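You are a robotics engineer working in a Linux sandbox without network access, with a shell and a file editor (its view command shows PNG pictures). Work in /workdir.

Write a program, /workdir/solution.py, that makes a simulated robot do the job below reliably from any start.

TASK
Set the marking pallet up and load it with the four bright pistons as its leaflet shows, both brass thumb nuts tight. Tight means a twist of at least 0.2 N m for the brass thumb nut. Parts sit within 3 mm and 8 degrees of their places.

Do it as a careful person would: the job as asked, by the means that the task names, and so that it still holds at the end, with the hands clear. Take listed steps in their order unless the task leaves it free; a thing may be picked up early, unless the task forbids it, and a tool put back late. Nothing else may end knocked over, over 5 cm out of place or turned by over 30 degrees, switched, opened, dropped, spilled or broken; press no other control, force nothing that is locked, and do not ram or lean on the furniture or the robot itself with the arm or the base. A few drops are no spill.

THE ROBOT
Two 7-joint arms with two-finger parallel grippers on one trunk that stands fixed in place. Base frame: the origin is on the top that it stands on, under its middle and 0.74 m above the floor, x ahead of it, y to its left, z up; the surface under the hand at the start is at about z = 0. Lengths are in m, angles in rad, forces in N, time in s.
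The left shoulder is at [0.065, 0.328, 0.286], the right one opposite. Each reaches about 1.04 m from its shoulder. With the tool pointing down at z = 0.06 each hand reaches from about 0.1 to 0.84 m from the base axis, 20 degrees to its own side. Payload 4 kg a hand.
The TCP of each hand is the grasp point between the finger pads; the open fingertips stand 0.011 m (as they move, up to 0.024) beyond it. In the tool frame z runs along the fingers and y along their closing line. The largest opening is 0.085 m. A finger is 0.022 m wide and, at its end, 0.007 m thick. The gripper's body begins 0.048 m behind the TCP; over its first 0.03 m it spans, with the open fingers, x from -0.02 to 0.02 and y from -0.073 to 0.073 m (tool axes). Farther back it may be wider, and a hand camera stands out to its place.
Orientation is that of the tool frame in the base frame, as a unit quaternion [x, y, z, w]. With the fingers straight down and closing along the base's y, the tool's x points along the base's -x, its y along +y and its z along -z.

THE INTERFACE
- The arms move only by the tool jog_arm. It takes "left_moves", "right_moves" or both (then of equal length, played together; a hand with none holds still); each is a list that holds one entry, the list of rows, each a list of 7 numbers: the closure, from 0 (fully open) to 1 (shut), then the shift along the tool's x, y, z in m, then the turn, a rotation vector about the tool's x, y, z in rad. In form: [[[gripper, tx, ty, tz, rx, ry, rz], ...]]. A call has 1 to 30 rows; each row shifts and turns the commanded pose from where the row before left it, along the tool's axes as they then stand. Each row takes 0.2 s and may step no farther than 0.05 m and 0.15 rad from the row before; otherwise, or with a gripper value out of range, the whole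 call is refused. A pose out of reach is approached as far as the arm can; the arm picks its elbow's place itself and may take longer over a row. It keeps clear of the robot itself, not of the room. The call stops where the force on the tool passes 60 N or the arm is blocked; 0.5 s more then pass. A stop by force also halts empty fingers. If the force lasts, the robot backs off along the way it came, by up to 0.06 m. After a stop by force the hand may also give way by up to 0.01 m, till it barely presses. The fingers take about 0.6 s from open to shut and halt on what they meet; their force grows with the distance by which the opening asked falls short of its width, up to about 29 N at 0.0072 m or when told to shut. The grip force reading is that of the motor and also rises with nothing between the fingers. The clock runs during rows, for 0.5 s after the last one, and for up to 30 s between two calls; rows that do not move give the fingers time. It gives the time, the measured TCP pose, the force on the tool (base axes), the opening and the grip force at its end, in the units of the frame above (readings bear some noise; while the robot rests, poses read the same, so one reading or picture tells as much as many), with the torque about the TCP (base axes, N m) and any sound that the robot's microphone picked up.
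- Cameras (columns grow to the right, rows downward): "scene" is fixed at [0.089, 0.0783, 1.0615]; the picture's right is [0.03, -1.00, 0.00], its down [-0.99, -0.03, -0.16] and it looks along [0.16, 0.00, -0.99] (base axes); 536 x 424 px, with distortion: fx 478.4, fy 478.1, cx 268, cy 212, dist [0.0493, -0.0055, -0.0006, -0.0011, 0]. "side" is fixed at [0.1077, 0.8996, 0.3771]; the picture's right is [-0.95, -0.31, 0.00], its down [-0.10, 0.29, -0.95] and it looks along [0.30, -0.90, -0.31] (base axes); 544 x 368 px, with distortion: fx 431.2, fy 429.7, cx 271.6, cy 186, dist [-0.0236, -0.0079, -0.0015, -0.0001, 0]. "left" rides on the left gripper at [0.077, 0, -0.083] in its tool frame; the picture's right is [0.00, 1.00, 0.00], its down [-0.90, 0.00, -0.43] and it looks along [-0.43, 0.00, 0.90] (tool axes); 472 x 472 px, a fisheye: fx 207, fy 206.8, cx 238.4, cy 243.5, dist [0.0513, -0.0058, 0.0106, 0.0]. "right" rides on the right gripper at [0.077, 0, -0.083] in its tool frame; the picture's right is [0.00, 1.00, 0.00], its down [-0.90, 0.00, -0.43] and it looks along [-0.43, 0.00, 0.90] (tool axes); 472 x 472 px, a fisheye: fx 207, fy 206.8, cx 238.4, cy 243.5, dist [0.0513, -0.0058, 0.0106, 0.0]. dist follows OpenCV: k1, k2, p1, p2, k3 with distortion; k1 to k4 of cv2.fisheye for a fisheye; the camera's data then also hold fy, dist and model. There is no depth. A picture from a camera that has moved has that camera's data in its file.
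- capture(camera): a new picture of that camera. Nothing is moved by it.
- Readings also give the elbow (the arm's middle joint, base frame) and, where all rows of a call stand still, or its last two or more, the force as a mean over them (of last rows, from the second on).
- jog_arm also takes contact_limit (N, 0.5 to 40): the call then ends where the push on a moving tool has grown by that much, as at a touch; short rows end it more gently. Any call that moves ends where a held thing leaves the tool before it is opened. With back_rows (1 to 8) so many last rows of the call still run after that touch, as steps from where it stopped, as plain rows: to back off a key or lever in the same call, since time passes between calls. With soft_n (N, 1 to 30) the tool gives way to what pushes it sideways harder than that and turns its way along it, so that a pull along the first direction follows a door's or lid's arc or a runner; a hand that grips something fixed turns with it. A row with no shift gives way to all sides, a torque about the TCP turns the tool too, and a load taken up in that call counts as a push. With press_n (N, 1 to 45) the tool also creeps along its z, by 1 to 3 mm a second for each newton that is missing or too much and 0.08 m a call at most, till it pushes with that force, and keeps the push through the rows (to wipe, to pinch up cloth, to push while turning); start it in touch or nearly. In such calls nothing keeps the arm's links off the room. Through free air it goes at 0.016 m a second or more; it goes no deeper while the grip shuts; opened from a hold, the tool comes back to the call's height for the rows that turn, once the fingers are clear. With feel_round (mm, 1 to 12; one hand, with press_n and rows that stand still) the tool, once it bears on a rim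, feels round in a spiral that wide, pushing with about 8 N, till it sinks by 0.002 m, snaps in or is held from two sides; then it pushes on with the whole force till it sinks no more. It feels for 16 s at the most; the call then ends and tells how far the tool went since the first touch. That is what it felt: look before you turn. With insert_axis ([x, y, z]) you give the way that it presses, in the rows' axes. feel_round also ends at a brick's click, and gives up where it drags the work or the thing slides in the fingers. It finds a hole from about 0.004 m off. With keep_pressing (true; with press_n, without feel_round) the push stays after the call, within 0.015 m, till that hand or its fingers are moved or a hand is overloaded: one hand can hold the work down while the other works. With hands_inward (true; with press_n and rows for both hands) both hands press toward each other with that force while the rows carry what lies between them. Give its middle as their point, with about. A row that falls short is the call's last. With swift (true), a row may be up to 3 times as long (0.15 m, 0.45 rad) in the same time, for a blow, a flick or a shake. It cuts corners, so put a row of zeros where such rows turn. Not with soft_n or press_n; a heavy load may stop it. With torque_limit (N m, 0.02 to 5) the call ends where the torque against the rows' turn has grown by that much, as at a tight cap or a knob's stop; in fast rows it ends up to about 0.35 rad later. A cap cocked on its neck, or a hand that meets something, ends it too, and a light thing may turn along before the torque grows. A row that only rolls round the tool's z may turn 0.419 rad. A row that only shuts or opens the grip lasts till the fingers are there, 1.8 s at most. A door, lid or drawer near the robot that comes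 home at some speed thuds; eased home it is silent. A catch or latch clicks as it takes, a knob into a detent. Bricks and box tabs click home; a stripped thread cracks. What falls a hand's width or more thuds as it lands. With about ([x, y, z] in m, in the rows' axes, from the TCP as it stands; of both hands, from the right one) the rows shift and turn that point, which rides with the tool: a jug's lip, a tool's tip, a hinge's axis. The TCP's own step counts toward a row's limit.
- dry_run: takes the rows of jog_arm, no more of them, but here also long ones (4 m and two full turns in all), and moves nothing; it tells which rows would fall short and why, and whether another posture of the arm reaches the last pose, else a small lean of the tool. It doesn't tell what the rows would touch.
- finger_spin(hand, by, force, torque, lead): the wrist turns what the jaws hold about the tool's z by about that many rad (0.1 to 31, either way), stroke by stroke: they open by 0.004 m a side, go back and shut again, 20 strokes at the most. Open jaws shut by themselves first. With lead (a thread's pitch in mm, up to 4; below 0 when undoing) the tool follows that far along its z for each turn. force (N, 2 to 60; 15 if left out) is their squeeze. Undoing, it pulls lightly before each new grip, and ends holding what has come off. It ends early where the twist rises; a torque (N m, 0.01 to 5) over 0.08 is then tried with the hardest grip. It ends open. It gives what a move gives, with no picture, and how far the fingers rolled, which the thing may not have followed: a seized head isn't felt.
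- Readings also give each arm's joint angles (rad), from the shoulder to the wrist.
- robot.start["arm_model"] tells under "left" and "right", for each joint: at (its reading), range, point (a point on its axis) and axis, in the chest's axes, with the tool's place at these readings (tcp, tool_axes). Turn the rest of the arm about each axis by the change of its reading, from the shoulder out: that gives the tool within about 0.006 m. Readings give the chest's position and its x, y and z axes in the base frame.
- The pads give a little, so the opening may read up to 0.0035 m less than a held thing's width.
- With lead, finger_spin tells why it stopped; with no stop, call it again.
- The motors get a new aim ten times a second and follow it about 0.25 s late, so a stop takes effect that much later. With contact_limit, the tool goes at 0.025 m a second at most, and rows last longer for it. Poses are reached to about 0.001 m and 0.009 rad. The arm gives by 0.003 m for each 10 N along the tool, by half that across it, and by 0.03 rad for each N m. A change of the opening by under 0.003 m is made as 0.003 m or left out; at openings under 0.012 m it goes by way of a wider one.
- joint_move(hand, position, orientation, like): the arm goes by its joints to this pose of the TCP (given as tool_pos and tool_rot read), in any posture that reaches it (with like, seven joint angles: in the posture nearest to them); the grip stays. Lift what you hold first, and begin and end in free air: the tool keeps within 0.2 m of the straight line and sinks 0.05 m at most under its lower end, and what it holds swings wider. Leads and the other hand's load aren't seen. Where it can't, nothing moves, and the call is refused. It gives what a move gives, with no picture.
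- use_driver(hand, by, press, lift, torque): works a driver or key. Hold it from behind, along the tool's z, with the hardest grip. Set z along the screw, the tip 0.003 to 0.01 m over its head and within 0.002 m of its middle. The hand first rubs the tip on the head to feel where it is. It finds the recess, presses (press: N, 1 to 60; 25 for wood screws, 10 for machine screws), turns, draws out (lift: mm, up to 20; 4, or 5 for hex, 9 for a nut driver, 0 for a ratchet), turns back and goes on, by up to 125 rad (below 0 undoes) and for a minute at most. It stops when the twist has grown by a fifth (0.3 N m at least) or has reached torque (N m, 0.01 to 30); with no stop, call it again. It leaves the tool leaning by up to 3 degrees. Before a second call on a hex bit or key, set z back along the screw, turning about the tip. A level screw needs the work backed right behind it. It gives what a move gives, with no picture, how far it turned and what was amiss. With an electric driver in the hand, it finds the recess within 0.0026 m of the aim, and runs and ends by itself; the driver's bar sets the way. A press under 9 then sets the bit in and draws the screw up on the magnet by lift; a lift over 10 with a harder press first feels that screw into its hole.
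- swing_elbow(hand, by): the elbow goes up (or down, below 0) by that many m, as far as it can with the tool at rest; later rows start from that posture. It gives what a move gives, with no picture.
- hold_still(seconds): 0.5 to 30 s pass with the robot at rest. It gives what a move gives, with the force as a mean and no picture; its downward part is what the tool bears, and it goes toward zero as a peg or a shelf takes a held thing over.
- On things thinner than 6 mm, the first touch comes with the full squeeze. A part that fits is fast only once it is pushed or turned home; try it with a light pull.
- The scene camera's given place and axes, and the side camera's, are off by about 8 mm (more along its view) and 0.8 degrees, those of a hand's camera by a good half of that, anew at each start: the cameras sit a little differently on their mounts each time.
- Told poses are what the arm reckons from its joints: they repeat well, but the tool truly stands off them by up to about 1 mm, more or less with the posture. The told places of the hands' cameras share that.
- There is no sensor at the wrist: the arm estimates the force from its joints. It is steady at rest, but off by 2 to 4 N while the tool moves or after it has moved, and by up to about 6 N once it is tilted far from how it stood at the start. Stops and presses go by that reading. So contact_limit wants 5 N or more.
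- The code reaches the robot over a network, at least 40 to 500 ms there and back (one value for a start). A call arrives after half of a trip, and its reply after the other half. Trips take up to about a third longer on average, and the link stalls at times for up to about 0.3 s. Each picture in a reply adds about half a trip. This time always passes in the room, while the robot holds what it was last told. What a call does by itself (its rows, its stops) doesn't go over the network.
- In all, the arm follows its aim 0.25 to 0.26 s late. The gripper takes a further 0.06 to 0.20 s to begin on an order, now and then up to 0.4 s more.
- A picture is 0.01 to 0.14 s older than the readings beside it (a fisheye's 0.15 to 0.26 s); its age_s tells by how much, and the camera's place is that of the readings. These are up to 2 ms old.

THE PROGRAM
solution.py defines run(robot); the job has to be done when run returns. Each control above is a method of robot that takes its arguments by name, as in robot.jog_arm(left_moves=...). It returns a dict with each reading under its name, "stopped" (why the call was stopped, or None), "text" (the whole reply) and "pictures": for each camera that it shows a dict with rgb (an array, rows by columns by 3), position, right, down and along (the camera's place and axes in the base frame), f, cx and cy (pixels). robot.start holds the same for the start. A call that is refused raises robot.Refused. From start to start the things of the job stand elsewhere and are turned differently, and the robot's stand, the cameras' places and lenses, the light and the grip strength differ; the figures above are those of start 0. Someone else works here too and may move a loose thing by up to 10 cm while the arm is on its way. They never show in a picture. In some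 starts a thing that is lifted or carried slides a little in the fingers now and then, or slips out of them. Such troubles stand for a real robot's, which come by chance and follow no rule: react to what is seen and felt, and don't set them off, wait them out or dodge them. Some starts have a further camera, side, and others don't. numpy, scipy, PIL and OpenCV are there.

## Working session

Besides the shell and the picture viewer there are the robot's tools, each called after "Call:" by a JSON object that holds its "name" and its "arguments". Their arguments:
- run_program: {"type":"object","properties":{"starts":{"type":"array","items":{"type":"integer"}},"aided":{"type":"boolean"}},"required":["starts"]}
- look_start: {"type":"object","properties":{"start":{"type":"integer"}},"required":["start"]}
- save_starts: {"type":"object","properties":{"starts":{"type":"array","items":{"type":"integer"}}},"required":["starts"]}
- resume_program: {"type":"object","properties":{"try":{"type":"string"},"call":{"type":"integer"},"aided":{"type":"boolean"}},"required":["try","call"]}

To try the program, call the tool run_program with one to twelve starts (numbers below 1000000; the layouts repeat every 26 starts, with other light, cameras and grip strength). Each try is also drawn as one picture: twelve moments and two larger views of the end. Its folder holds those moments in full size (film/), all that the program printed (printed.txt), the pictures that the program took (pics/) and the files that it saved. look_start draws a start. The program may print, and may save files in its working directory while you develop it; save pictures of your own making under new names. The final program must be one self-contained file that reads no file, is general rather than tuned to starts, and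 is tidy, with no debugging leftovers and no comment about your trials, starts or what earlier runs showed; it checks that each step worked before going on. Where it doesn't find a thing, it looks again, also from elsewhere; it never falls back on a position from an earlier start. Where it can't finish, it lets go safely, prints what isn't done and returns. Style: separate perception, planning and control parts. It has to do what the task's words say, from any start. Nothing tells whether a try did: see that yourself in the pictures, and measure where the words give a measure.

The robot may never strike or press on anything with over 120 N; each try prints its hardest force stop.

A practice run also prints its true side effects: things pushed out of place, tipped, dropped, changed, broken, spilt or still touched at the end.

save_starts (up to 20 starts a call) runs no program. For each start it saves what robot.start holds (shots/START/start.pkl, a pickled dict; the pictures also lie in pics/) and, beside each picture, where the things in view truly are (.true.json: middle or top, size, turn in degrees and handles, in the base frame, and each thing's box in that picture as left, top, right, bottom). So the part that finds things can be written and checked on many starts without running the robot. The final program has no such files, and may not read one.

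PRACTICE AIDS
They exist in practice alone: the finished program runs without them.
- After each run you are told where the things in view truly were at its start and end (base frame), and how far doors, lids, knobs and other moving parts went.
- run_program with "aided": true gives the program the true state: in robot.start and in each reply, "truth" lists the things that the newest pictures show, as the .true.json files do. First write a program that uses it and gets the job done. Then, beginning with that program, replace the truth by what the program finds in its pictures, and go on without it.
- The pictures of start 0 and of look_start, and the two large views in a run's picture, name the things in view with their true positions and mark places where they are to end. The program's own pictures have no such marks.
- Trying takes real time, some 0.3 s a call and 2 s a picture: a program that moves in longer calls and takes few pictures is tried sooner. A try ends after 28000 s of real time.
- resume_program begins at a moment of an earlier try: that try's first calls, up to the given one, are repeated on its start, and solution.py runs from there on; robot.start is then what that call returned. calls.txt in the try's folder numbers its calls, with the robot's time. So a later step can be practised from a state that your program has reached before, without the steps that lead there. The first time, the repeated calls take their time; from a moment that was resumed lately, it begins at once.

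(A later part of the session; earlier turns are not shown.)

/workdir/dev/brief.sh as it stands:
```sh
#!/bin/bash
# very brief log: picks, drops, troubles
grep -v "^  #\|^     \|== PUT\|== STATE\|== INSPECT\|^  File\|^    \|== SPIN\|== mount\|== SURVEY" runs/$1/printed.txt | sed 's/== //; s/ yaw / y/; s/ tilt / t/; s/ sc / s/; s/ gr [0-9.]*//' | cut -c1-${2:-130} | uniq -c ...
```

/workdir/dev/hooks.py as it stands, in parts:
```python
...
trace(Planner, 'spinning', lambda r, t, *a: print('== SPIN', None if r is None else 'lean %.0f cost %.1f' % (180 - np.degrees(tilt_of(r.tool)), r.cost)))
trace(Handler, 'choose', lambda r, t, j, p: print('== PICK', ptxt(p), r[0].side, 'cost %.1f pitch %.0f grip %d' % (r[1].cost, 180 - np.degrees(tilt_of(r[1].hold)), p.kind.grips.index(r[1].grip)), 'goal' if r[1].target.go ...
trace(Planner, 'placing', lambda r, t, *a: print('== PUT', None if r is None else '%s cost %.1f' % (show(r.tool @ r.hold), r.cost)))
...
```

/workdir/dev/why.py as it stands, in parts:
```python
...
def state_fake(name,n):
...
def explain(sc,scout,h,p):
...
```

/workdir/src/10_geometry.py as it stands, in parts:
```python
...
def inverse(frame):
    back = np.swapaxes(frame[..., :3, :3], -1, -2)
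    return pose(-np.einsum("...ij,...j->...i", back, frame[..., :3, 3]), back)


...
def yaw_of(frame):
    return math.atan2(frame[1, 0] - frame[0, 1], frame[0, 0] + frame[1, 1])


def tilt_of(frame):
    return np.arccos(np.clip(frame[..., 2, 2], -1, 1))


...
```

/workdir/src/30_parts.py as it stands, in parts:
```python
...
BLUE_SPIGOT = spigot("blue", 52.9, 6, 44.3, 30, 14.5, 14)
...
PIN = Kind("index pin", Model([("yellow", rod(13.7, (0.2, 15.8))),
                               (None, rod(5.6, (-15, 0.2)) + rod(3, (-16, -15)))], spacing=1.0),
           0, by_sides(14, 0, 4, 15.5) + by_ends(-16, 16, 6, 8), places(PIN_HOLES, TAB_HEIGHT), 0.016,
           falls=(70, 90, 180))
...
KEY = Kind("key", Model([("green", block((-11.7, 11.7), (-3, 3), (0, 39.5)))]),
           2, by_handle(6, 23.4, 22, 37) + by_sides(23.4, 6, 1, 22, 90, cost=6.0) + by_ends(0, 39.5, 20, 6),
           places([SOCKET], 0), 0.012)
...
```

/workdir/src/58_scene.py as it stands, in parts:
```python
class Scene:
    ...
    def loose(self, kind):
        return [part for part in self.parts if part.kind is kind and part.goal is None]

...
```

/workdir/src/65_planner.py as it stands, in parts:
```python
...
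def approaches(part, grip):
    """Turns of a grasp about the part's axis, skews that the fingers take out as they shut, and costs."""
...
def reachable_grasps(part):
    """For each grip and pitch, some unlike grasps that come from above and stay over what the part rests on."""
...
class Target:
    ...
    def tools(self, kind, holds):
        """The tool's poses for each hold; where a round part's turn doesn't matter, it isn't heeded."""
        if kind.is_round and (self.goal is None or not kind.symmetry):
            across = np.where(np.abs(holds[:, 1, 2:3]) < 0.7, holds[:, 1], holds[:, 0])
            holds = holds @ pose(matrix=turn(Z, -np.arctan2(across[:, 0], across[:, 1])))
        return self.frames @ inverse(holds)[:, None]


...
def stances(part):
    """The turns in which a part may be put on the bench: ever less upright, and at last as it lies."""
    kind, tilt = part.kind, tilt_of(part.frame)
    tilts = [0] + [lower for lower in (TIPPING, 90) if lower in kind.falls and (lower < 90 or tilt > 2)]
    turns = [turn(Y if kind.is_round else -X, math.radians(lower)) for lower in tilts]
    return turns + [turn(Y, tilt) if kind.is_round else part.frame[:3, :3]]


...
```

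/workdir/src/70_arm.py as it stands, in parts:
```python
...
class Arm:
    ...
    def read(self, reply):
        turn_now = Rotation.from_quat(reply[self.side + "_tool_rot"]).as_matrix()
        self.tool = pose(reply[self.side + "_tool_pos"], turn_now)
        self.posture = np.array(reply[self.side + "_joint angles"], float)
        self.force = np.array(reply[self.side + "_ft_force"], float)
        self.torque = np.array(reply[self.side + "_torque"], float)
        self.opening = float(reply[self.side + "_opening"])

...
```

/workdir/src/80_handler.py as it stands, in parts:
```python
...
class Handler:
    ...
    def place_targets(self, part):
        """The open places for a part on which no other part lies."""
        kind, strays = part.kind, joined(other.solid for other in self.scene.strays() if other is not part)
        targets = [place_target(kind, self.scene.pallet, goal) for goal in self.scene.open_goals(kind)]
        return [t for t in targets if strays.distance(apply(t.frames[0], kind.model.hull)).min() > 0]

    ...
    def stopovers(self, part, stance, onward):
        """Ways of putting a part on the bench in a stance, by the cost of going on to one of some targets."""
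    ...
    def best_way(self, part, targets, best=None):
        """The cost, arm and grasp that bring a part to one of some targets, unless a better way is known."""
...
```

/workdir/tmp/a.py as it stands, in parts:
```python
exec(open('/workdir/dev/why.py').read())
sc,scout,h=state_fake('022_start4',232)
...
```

```bash
cd /workdir && cat >> dev/why.py <<'E'
E
ls runs/035_start108/*.pkl | grep state | head -20 | tr '\n' ' '; cat > tmp/t1.py <<'E'
exec(open('/workdir/dev/why.py').read())
sc,scout,h=state_fake('035_start108',200)
p=[p for p in sc.loose(BLUE_SPIGOT) if p.fallen][0]
print(p.frame.round(3), np.degrees(tilt_of(p.frame)))
explain(sc,scout,h,p)
k=p.kind
for gs in reachable_grasps(p):
    if gs:
        g=gs[0]; spins,skews,_=approaches(p,g.grip); tools=p.frame@skews@spins@g.tool
        print(k.grips.index(g.grip), 'pitch %.0f'%(180-np.degrees(tilt_of(g.tool))), len(gs), 'lean',(180-np.degrees(tilt_of(tools))).round(), 'yz',tools[:,2,1].round(2))
for st in stances(p):
    t=time.time(); T=h.stopovers(p,st,h.place_targets(p)); print('stance',np.degrees(np.arccos(st[2,2])).round(),len(T),[round(x.cost,1) for x in T[:10]],time.time()-t)
    t=time.time(); w=h.best_way(p,T); print(w and w[0], time.time()-t)
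E
python3 tmp/t1.py 2>&1 | grep -v "^==" 
```

```text
runs/035_start108/state_044.pkl runs/035_start108/state_056.pkl runs/035_start108/state_079.pkl runs/035_start108/state_082.pkl runs/035_start108/state_101.pkl runs/035_start108/state_120.pkl runs/035_start108/state_139.pkl runs/035_start108/state_158.pkl runs/035_start108/state_178.pkl runs/035_start108/state_198.pkl runs/035_start108/state_217.pkl runs/035_start108/state_236.pkl runs/035_start108/state_255.pkl runs/035_start108/state_274.pkl runs/035_start108/state_293.pkl runs/035_start108/state_312.pkl runs/035_start108/state_331.pkl [[-0.906 -0.395 -0.151  0.152]
 [-0.423  0.839  0.343  0.618]
 [-0.009  0.375 -0.927  0.025]
 [ 0.     0.     0.     1.   ]] 157.99843331104387
   l2:room -2.5 cost inf | l3:room -2.5 cost inf | l6:room -50.2 cost inf | l7:room -40.6 cost inf | l8:room 13.3 cost 1.6 | l9:room 16.6 cost 0.9 | l10:room 22.0 cost 0.0 | l11:room 17.3 cost 0.1 | l12:room 13.9 cost 0.2 | r2:room -2.5 cost inf | r3:room -2.5 cost inf | r6:room -50.2 cost inf | r7:room -40.6 cost inf | r8:room 13.3 cost inf | r9:room 16.6 cost inf | r10:room 22.0 cost 6.8 | r11:room 17.3 cost 3.2 | r12:room 13.9 cost inf |
   spots [array([270., -30.]), array([600., 600.]), array([610., -80.]), array([150., 620.])] targets 1
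2 pitch 90 9 lean [ 74. 106.] yz [0.93 0.93]
2 pitch 90 6 lean [ 70. 110.] yz [0.93 0.93]
3 pitch 90 6 lean [110.  70.] yz [-0.93 -0.93]
3 pitch 90 9 lean [106.  74.] yz [-0.93 -0.93]
6 pitch 90 6 lean [110.  70.] yz [0.93 0.93]
6 pitch 90 9 lean [105.  75.] yz [0.93 0.93]
7 pitch 90 9 lean [ 75. 105.] yz [-0.93 -0.93]
7 pitch 90 6 lean [ 70. 110.] yz [-0.93 -0.93]
8 pitch 155 20 lean [43. 18.] yz [ 0.27 -0.27]
8 pitch 135 19 lean [62. 33.] yz [ 0.27 -0.27]
8 pitch 122 13 lean [74. 45.] yz [ 0.27 -0.27]
8 pitch 110 4 lean [86. 56.] yz [ 0.27 -0.27]
8 pitch 110 4 lean [56. 86.] yz [ 0.27 -0.27]
8 pitch 122 13 lean [45. 74.] yz [ 0.27 -0.27]
8 pitch 135 19 lean [33. 62.] yz [ 0.27 -0.27]
8 pitch 155 20 lean [18. 43.] yz [ 0.27 -0.27]
8 pitch 180 20 lean [22. 22.] yz [ 0.27 -0.27]
9 pitch 155 35 lean [46. 10.] yz [ 0.15 -0.15]
9 pitch 135 34 lean [66. 26.] yz [ 0.15 -0.15]
9 pitch 122 29 lean [78. 38.] yz [ 0.15 -0.15]
9 pitch 110 28 lean [90. 50.] yz [ 0.15 -0.15]
9 pitch 90 19 lean [110.  70.] yz [ 0.15 -0.15]
9 pitch 90 19 lean [ 70. 110.] yz [ 0.15 -0.15]
9 pitch 110 28 lean [50. 90.] yz [ 0.15 -0.15]
9 pitch 122 29 lean [38. 78.] yz [ 0.15 -0.15]
9 pitch 135 34 lean [26. 66.] yz [ 0.15 -0.15]
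9 pitch 155 35 lean [10. 46.] yz [ 0.15 -0.15]
9 pitch 180 35 lean [22. 22.] yz [ 0.15 -0.15]
10 pitch 155 35 lean [47.  3.] yz [ 0.01 -0.01]
10 pitch 135 35 lean [67. 23.] yz [ 0.01 -0.01]
10 pitch 122 34 lean [80. 36.] yz [ 0.01 -0.01]
10 pitch 110 34 lean [92. 48.] yz [ 0.01 -0.01]
10 pitch 90 32 lean [112.  68.] yz [ 0.01 -0.01]
10 pitch 90 32 lean [ 68. 112.] yz [ 0.01 -0.01]
10 pitch 110 34 lean [48. 92.] yz [ 0.01 -0.01]
10 pitch 122 34 lean [36. 80.] yz [ 0.01 -0.01]
10 pitch 135 35 lean [23. 67.] yz [ 0.01 -0.01]
10 pitch 155 35 lean [ 3. 47.] yz [ 0.01 -0.01]
10 pitch 180 35 lean [22. 22.] yz [ 0.01 -0.01]
11 pitch 155 35 lean [46.  9.] yz [-0.13  0.13]
11 pitch 135 34 lean [66. 25.] yz [-0.13  0.13]
11 pitch 122 31 lean [79. 38.] yz [-0.13  0.13]
11 pitch 110 28 lean [91. 50.] yz [-0.13  0.13]
11 pitch 90 20 lean [111.  69.] yz [-0.13  0.13]
11 pitch 90 20 lean [ 69. 111.] yz [-0.13  0.13]
11 pitch 110 28 lean [50. 91.] yz [-0.13  0.13]
11 pitch 122 31 lean [38. 79.] yz [-0.13  0.13]
11 pitch 135 34 lean [25. 66.] yz [-0.13  0.13]
11 pitch 155 35 lean [ 9. 46.] yz [-0.13  0.13]
11 pitch 180 35 lean [22. 22.] yz [-0.13  0.13]
12 pitch 155 20 lean [43. 17.] yz [-0.26  0.26]
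12 pitch 135 19 lean [62. 32.] yz [-0.26  0.26]
12 pitch 122 13 lean [75. 44.] yz [-0.26  0.26]
12 pitch 110 4 lean [86. 55.] yz [-0.26  0.26]
12 pitch 110 4 lean [55. 86.] yz [-0.26  0.26]
12 pitch 122 13 lean [44. 75.] yz [-0.26  0.26]
12 pitch 135 19 lean [32. 62.] yz [-0.26  0.26]
12 pitch 155 20 lean [17. 43.] yz [-0.26  0.26]
12 pitch 180 21 lean [22. 22.] yz [-0.26  0.26]
stance 0.0 32 [np.float64(3.0), np.float64(3.0), np.float64(3.0), np.float64(3.0), np.float64(3.0), np.float64(3.0), np.float64(3.0), np.float64(3.0), np.float64(3.0), np.float64(3.0)] 11.819265604019165
None 1.6798830032348633
stance 60.0 32 [6.0, 6.0, 6.0, 6.0, 6.0, 6.0, 6.0, 6.0, 6.0, 6.0] 0.009148597717285156
None 15.461527347564697
stance 158.0 32 [40.0, 40.0, 40.0, 40.0, 40.0, 40.0, 40.0, 40.0, 40.0, 40.0] 0.7367236614227295
46.274349697640304 0.9608297348022461
```

```bash
cd /workdir && bash dev/brief.sh 035_start93 120 | sed -n 1,200p | cut -c1-120 | grep -n "" | sed -n 8,75p; grep -n "== STATE\|found no way" runs/035_start93/printed.txt | grep -B1 "found no way" | head -30
```

```text
8:the red spigot slipped out of the fingers
9:PICK red spigot (274.3 706.3 12.5) y-102.8 t37.2 s0.78 L left cost 1.6 pitch 8 grip 0 goal 0.3s
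10:PICK red spigot (530.2 597.7 18.2) y-16.0 t24.2 s0.66 L left cost 1.9 pitch 22 grip 0 goal 0.2s
11:the red spigot is not where it was seen
12:PICK red spigot (533.4 601.5 26.3) y166.1 t135.4 s0.83 L left cost 26.4 pitch 155 grip 9 STAGE135 27.8s
13:PICK red spigot (287.1 56.9 27.5) y-71.9 t138.6 s0.87 L left cost 15.0 pitch 110 grip 10 STAGE60 14.8s
14:PICK red spigot (312.9 75.4 10.6) y144.8 t10.9 s0.84 L left cost 0.6 pitch 0 grip 0 goal 0.2s
15:PICK index pin (401.2 481.6 16.0) y0.9 t0.0 s1.11 S left cost 0.6 pitch 0 grip 0 goal 1.0s
16:DROP index pin (410.4 448.1 139.2) y-2.6 t3.3
17:the index pin slipped out of the fingers
18:PICK index pin (263.0 316.6 16.0) y2.4 t0.0 s1.10 S left cost 1.5 pitch 15 grip 0 goal 3.7s
19:PICK index pin (243.2 453.4 16.0) y0.8 t0.0 s1.06 S left cost 1.0 pitch 8 grip 0 goal 1.6s
20:DROP index pin (275.4 428.0 137.1) y-3.1 t7.1
21:the index pin slipped out of the fingers
22:PICK index pin (380.8 720.2 16.0) y-0.8 t0.0 s0.97 S left cost 0.7 pitch 0 grip 0 goal 0.9s
23:      5 found no way to bring the index pin to its place
24:PICK index pin (407.8 464.3 6.8) y-53.5 t86.4 s0.79 L left cost 16.7 pitch 90 grip 1 STAGE86 36.3s
25:the index pin is not where it was seen
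26:     12 found no way to bring the index pin to its place
27:GIVE UP index pin
28:PICK wide piston (159.9 146.3 -0.0) y-82.3 t0.0 s1.00 S bore 3.0 left cost 1.2 pitch 15 grip 0 goal 2.7s
29:the wide piston slipped out of the fingers
30:PICK wide piston (270.9 166.5 -0.0) y-7.9 t0.0 s1.05 S bore 8.6 left cost 0.4 pitch 8 grip 0 goal 0.5s
31:DROP wide piston (267.8 175.3 107.5) y-12.7 t2.4
32:the wide piston slipped out of the fingers
33:PICK wide piston (14.8 234.5 25.7) y33.6 t90.0 s0.92 S bore 0.0 left cost 6.1 pitch 50 grip 0 STAGE0 6.9s
34:PICK wide piston (166.8 98.1 -0.0) y-80.3 t0.0 s0.88 S bore 1.9 left cost 1.0 pitch 8 grip 0 goal 1.3s
35:PICK wide piston (280.5 130.5 -0.5) y112.2 t0.5 s0.97 S bore 1.3 left cost 0.4 pitch 8 grip 0 goal 0.5s
36:PICK narrow piston (196.0 325.4 -0.0) y59.8 t0.0 s1.09 S bore 5.6 left cost 1.8 pitch 30 grip 0 goal 1.5s
37:DROP narrow piston (235.6 335.0 109.3) y63.2 t4.2
38:the narrow piston slipped out of the fingers
39:PICK narrow piston (152.1 28.5 0.0) y-34.0 t0.0 s0.98 S bore 4.3 left cost 0.7 pitch 0 grip 0 goal 0.7s
40:PICK narrow piston (245.8 420.6 0.0) y10.2 t0.0 s0.96 S bore 0.7 left cost 1.7 pitch 15 grip 0 goal 2.9s
41:PICK key (460.4 543.3 20.0) y89.4 t0.0 s0.93 S left cost 0.3 pitch 0 grip 0 goal 0.9s
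42:DROP key (451.9 505.4 97.8) y92.3 t6.3
43:the key slipped out of the fingers
44:     14 found no way to bring the key to its place
45:GIVE UP key
46:PICK spacer sleeve (438.7 670.1 20.0) y0.5 t0.0 s0.91 S left cost 0.3 pitch 0 grip 0 goal 1.1s
47:DROP spacer sleeve (433.7 631.9 108.6) y5.8 t5.6
48:the spacer sleeve slipped out of the fingers
49:PICK spacer sleeve (438.5 622.2 20.0) y1.7 t0.0 s1.11 S left cost 0.1 pitch 0 grip 0 goal 0.6s
50:PICK spacer sleeve (423.6 634.7 28.8) y-161.5 t90.0 s0.98 S left cost 5.8 pitch 40 grip 0 goal 1.4s
51:PICK mask plate (428.5 100.1 0.0) y92.9 t0.0 s0.90 S left cost 0.4 pitch 0 grip 0 goal 0.8s
52:DROP mask plate (418.2 135.8 108.7) y94.1 t3.8
53:the mask plate slipped out of the fingers
54:PICK mask plate (416.6 134.6 0.0) y93.8 t0.0 s0.88 S left cost 0.3 pitch 0 grip 0 goal 0.2s
55:PICK thumb nut (486.3 670.2 20.0) y2.2 t0.0 s1.03 S left cost 0.6 pitch 0 grip 0 goal 0.9s
56:DROP thumb nut (473.9 639.4 84.9) y2.9 t4.7
57:the thumb nut slipped out of the fingers
58:PICK thumb nut (486.5 614.2 20.0) y-1.3 t0.0 s0.99 S left cost 0.6 pitch 0 grip 0 goal 0.4s
59:TWIST 0.410
60:PICK thumb nut (475.3 639.3 20.0) y0.4 t0.0 s0.75 S left cost 1.0 pitch 0 grip 0 goal 1.0s
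61:DROP thumb nut (477.3 641.8 110.5) y-4.4 t4.6
62:the thumb nut slipped out of the fingers
63:PICK thumb nut (478.6 643.7 20.0) y0.0 t0.0 s0.90 S left cost 0.8 pitch 0 grip 0 goal 0.7s
64:TWIST 0.440
65:The pallet is set up and loaded; both nuts are tight.
66:real 3025 s cpu 1123 s calls 1083
137:== STATE 77 blue spigot
151:  #87 REFUSED joint_move it found no way there; nothing moved
--
551:== STATE 368 index pin
556:found no way to bring the index pin to its place
557:== STATE 371 index pin
571:found no way to bring the index pin to its place
572:== STATE 380 index pin
586:found no way to bring the index pin to its place
587:== STATE 389 index pin
601:found no way to bring the index pin to its place
602:== STATE 398 index pin
616:found no way to bring the index pin to its place
--
633:== STATE 416 index pin
647:found no way to bring the index pin to its place
648:== STATE 425 index pin
662:found no way to bring the index pin to its place
663:== STATE 434 index pin
677:found no way to bring the index pin to its place
678:== STATE 443 index pin
692:found no way to bring the index pin to its place
693:== STATE 452 index pin
707:found no way to bring the index pin to its place
708:== STATE 461 index pin
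722:found no way to bring the index pin to its place
723:== STATE 470 index pin
737:found no way to bring the index pin to its place
738:== STATE 479 index pin
752:found no way to bring the index pin to its place
```

```bash
cd /workdir && grep -n "== STATE" runs/035_start93/printed.txt | grep key | head -3; sed -n 551,600p runs/035_start93/printed.txt | cut -c1-170; cat > tmp/t2.py <<'E'
exec(open('/workdir/dev/why.py').read())
for n,k in ((380,PIN),(470,PIN),(720,KEY)):
    sc,scout,h=state_fake('035_start93',n)
    print('pallet',sc.pallet[:3,3].round(3),np.degrees(yaw_of(sc.pallet)),'kit',sc.kit[:3,3].round(3),np.degrees(yaw_of(sc.kit)))
    for p in sc.loose(k):
        print(k.name,(p.frame[:3,3]*1e3).round(1),'axis',p.frame[:3,2].round(2),'sc %.2f'%p.score,'in kit',(inverse(sc.kit)@p.frame)[:3,3].round(4),'in pallet',(inverse(sc.pallet)@p.frame)[:3,3].round(4))
        explain(sc,scout,h,p)
E
python3 tmp/t2.py 2>&1 | grep -v "^==" 
```

```text
1079:== STATE 698 key
1096:== STATE 709 key
1115:== STATE 721 key
== STATE 368 index pin
  #369 l joint  [440.1 393.4  94.6] e F[ 1.  -1.2 -1.9] op 23.7 t 908 
  #370 l jog_a  [440.2 393.5  94.7] e[0.2 0.3 0.2] F[ 1.1 -1.4 -2.5] op 84.8 t 909 
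  #371 capture
     + index pin (395.0 455.6 6.8) yaw 124.8 tilt 87.6 sc 0.80 gr 0.80 L
found no way to bring the index pin to its place
== STATE 371 index pin
== INSPECT
  #372 l joint  [311.9 268.7 154.5] e F[ 2.1 -0.9 -1.2] op 84.8 t 912 
  #373 l jog_a  [311.9 269.5 154.2] e[-0.2  0.3 -0.1] F[ 1.6 -0.7 -0.4] op 84.8 t 913 
  #374 capture
  #375 l joint  [507.5 269.3 154.3] e F[-0.5 -1.3  0. ] op 84.8 t 916 
  #376 l jog_a  [507.5 269.2 154.6] e[0.2 0.  0.3] F[-0.4 -1.6  0. ] op 84.8 t 916 
  #377 capture
     pallet sup 0.84 n 688 d [-0.3 -0.1  0.5] r [-0.  -0.2  0. ]
     pallet sup 0.83 n 684 d [ 0.3 -0.3 -0.3] r [-0.1 -0.   0. ]
  #378 l joint  [456.5 405.9  94.3] e F[ 1.4 -0.4 -0.4] op 84.8 t 949 
  #379 l jog_a  [456.3 405.9  94.3] e[0.3 0.2 0.2] F[ 2.1 -1.1 -0.9] op 84.8 t 950 
  #380 capture
     + index pin (408.0 465.2 7.5) yaw -52.8 tilt 92.4 sc 0.76 gr 0.79 L
found no way to bring the index pin to its place
== STATE 380 index pin
== INSPECT
  #381 l joint  [311.6 269.6 154.4] e F[ 2.3 -1.2 -0.5] op 84.8 t 953 
  #382 l jog_a  [312.2 269.8 154.5] e[0.1 0.7 0.2] F[ 1.8 -1.5 -0.3] op 84.8 t 954 
  #383 capture
  #384 l joint  [507.  269.2 154.1] e F[ 0.2 -0.4 -1.6] op 84.8 t 956 
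  #385 l jog_a  [507.4 269.1 154.4] e[0.1 0.  0.1] F[ 1.6 -0.8 -0.3] op 84.8 t 957 
  #386 capture
     pallet sup 0.84 n 686 d [-0.1  0.1  0.4] r [-0.  -0.2 -0. ]
     pallet sup 0.83 n 684 d [-0.1 -0.3 -0.1] r [-0.1 -0.  -0. ]
  #387 l joint  [456.4 406.5  94.4] e F[ 0.  -0.8 -1.3] op 84.8 t 989 
  #388 l jog_a  [456.5 406.1  94.3] e[0.5 0.2 0.1] F[-0.1 -1.3 -1.3] op 84.8 t 990 
  #389 capture
     + index pin (394.9 454.7 7.9) yaw 128.3 tilt 94.0 sc 0.82 gr 0.79 L
found no way to bring the index pin to its place
== STATE 389 index pin
== INSPECT
  #390 l joint  [312.2 268.7 154.1] e F[ 3.1 -2.3 -0.6] op 84.8 t 993 
  #391 l jog_a  [312.6 268.9 153.9] e[ 0.6 -0.  -0.4] F[ 3.1 -2.3 -0.9] op 84.8 t 994 
  #392 capture
  #393 l joint  [507.5 268.8 154.5] e F[ 0.8 -1.7  0. ] op 84.8 t 997 
  #394 l jog_a  [507.3 268.8 154.3] e[ 0.  -0.1  0. ] F[ 0.7 -1.7  0. ] op 84.8 t 998 
  #395 capture
     pallet sup 0.84 n 688 d [-0.1  0.1  0.4] r [-0.  -0.2  0. ]
     pallet sup 0.83 n 684 d [ 0.1 -0.2 -0. ] r [-0.1  0.  -0. ]
  #396 l joint  [455.4 405.7  94.3] e F[-0.4 -1.5  0.2] op 84.8 t 1028 
  #397 l jog_a  [455.7 405.7  94.4] e[0.1 0.4 0.1] F[-0.5 -1.5  0.1] op 84.8 t 1028 
  #398 capture
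     + index pin (407.5 464.4 6.8) yaw -53.3 tilt 86.5 sc 0.79 gr 0.79 L
pallet [0.41  0.346 0.018] 5.843764237567151 kit [0.363 0.598 0.02 ] 90.07696152036493
index pin [261.8 378.2   7.8] axis [-0.9  -0.27  0.34] sc 0.73 in kit [-0.22   0.102 -0.012] in pallet [-0.144  0.047 -0.01 ]
   l0:room 9.6 cost 0.5 | r0:room 9.6 cost 0.5 |
   spots [array([300.,  80.]), array([170., 720.]), array([ 480., -190.]), array([500., -60.])] targets 2
index pin [408.  465.2   7.5] axis [-0.8  -0.6  -0.04] sc 0.76 in kit [-0.133 -0.044 -0.013] in pallet [ 0.01   0.119 -0.011]
   l0:room -2.2 cost inf | l1:room 0.8 cost inf | l2:room 0.8 cost inf | r0:room -2.2 cost inf | r1:room 0.8 cost inf | r2:room 0.8 cost inf |
   spots [array([300.,  80.]), array([170., 720.]), array([ 480., -190.]), array([500., -60.])] targets 2
pallet [0.41  0.346 0.018] 5.832807863908606 kit [0.363 0.598 0.02 ] 90.07696152036493
index pin [261.8 378.2   7.8] axis [-0.9  -0.27  0.34] sc 0.73 in kit [-0.22   0.102 -0.012] in pallet [-0.144  0.047 -0.01 ]
   l0:room 9.6 cost 0.5 | r0:room 9.6 cost 0.5 |
   spots [array([300.,  80.]), array([170., 720.]), array([ 480., -190.]), array([500., -60.])] targets 2
index pin [395.2 455.3   6.8] axis [0.79 0.61 0.04] sc 0.81 in kit [-0.143 -0.032 -0.013] in pallet [-0.003  0.11  -0.011]
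   l0:room -0.9 cost inf | l1:room -4.6 cost inf | l2:room -4.6 cost inf | r0:room -0.9 cost inf | r1:room -4.6 cost inf | r2:room -4.6 cost inf |
   spots [array([300.,  80.]), array([170., 720.]), array([ 480., -190.]), array([500., -60.])] targets 2
pallet [0.41  0.346 0.018] 5.859389460834939 kit [0.363 0.598 0.02 ] 90.07696152036493
```

```bash
cd /workdir && cat dev/pic.py; python3 dev/pic.py 035_start93 371 380 389 709 2>&1 | tail -3; sed -n 1079,1100p runs/035_start93/printed.txt | cut -c1-150
```

```text
"""python3 dev/pic.py run call1 call2 ... [--crop x0 y0 x1 y1] -> tmp/p.png"""
import sys; exec(open('/workdir/dev/replay.py').read())
a=sys.argv[1:]; box=None
if '--crop' in a: i=a.index('--crop'); box=[int(v) for v in a[i+1:i+5]]; a=a[:i]
d='/workdir/runs/'+a[0]; log=load_log(d); import re
off=0
m=re.search(r'#(\d+)',open(d+'/printed.txt').read()); off=int(m.group(1))-1
ims=[]
for n in a[1:]:
    name,kw,r=log[int(n)-off]; im=cv2.imread(PICS[list(r['pictures'].values())[0]['rgb']])
    if box: im=im[box[1]:box[3],box[0]:box[2]]
    s=(1500//min(len(a)-1,3) if len(a)>2 else 900)/im.shape[1]; im=cv2.resize(im,None,fx=s,fy=s,interpolation=cv2.INTER_CUBIC)
    im=(255*(im/255.)**.75).astype(np.uint8); cv2.putText(im,n,(5,22),0,.7,(0,0,255),2); ims.append(im)
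c=min(3,len(ims))
while len(ims)%c: ims.append(0*ims[0])
cv2.imwrite('/workdir/tmp/p.png',np.vstack([np.hstack(ims[i:i+c]) for i in range(0,len(ims),c)]))
    name,kw,r=log[int(n)-off]; im=cv2.imread(PICS[list(r['pictures'].values())[0]['rgb']])
                                                  ~~~~~~~~~~~~~~~~~~~~~~~~~~~~^^^
IndexError: list index out of range
== STATE 698 key
== PICK key (460.4 543.3 20.0) yaw 89.4 tilt 0.0 sc 0.93 gr 0.87 S left cost 0.3 pitch 0 grip 0 goal 0.9s
  #699 l joint  [460.2 543.5 136.1] e F[ 0.2 -2.  -2. ] op 85.2 t 1964 
  #700 l jog_a  [460.5 543.4 136.3] e[0.1 0.1 0.4] F[ 0.  -2.  -1.9] op 32.4 t 1965 
  #701 capture
     focus key (460.8 543.4 20.0) yaw 89.2 tilt 0.0 sc 1.00 gr 1.00 S d [ 0.1 -0.4  0. ] r [ 0.   0.  -0.1]
  #702 l jog_a  [460.5 543.4 136.3] e[-0.3 -0.   0.4] F[ 0.2 -2.  -1.9] op 32.4 t 1967 
  #703 l jog_a {'contact_limit': 9} [461.2 543.8  66.1] e[0.4 0.4 0.2] F[ 0.5 -0.9  0.7] op 32.4 t 1970 
  #704 capture
     focus key (460.4 543.3 20.0) yaw 90.1 tilt 0.0 sc 0.86 gr 0.70 S d [-0.1  0.4  0. ] r [0.  0.  0.9]
  #705 l jog_a  [461.  543.9  66.4] e[0.2 0.5 0.5] F[-1.5 -0.2  0.4] op 6.0 t 1972 
  #706 l jog_a  [460.9 543.6 166.9] e[0.1 0.2 1. ] F[ 1.7  0.2 -2.9] op 6.0 t 1974 
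  #707 l jog_a {'contact_limit': 12} [453.9 510.6 143.6] e[ 0.2 -0.   0.4] F[ 1.  -0.8 -0.8] op 6.0 t 1977 
== DROP key (451.9 505.4 97.8) yaw 92.3 tilt 6.3
  #708 l jog_a  [454.  510.5 143.4] e[ 0.3 -0.1  0.2] F[ 0.9 -0.8 -0.6] op 12.0 t 1978 
  #709 l jog_a  [454.  510.5 143.4] e[ 0.3 -0.1  0.2] F[ 0.9 -0.8 -0.6] op 0.0 t 1979 
the key slipped out of the fingers
== STATE 709 key
== INSPECT
  #710 l joint  [312.3 269.1 154.9] e F[ 1.8 -1.3 -0.4] op 0.0 t 1982 
  #711 l jog_a  [312.1 269.  154.7] e[-0.   0.1  0.4] F[ 1.9 -1.4 -0.4] op 84.8 t 1984 
  #712 capture
```

View /workdir/tmp/p.png

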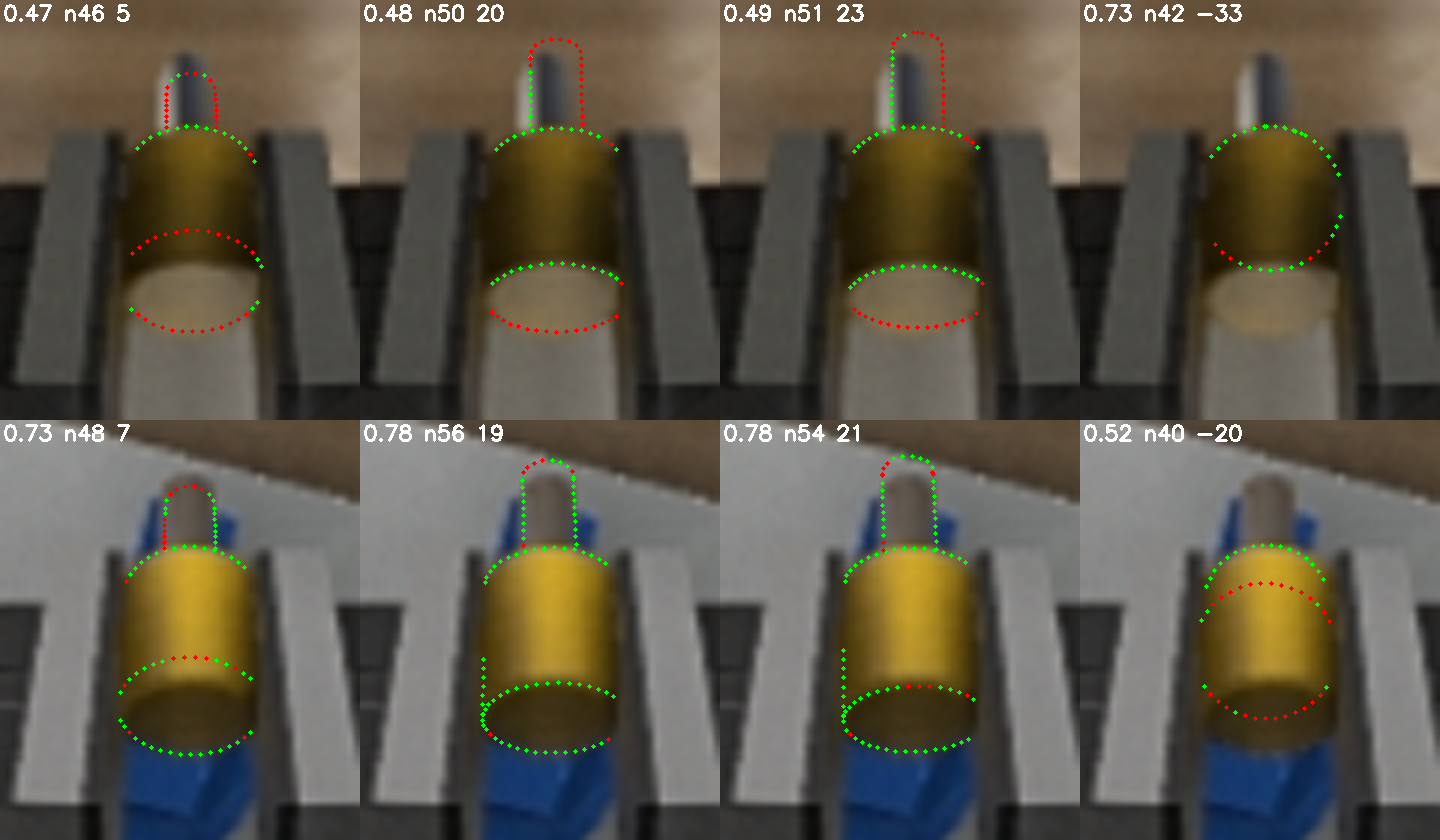

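```bash
cd /workdir && sed -n 1100,1116p runs/035_start93/printed.txt | cut -c1-150; python3 dev/pic.py 035_start93 371 380 389 374 718 721 2>&1 | tail -3
```

```text
  #712 capture
  #713 l joint  [507.8 269.2 153.9] e F[ 2.  -2.1 -0.7] op 84.8 t 1986 
  #714 l jog_a  [507.5 268.9 154.3] e[ 0.1 -0.   0. ] F[ 1.4 -2.4 -1.2] op 84.8 t 1987 
  #715 capture
     pallet sup 0.88 n 403 d [-0.2  0.2  0.5] r [ 0.1 -0.1 -0. ]
     pallet sup 0.82 n 426 d [ 0.2 -0.1 -0.3] r [-0.  0.  0.]
     + key (456.8 460.4 3.0) yaw -132.8 tilt 90.0 sc 0.84 gr 1.48 S
  #716 l joint  [492.9 444.3 137.2] e F[ 1.4 -0.8 -2.2] op 84.8 t 1990 
  #717 l jog_a  [492.8 443.9 137.1] e[0.3 0.1 0.1] F[ 1.3 -0.8 -2.3] op 84.8 t 1991 
  #718 capture
  #719 l joint  [516.7 453.6  90.3] e F[-0.4 -2.6  0.4] op 84.8 t 2006 
  #720 l jog_a  [516.6 453.5  90.4] e[0.3 0.2 0.4] F[-0.4 -2.6  0.4] op 84.8 t 2007 
  #721 capture
     + key (456.0 459.7 4.0) yaw -128.8 tilt 83.5 sc 0.90 gr 0.88 L
found no way to bring the key to its place
== STATE 721 key
== INSPECT
```

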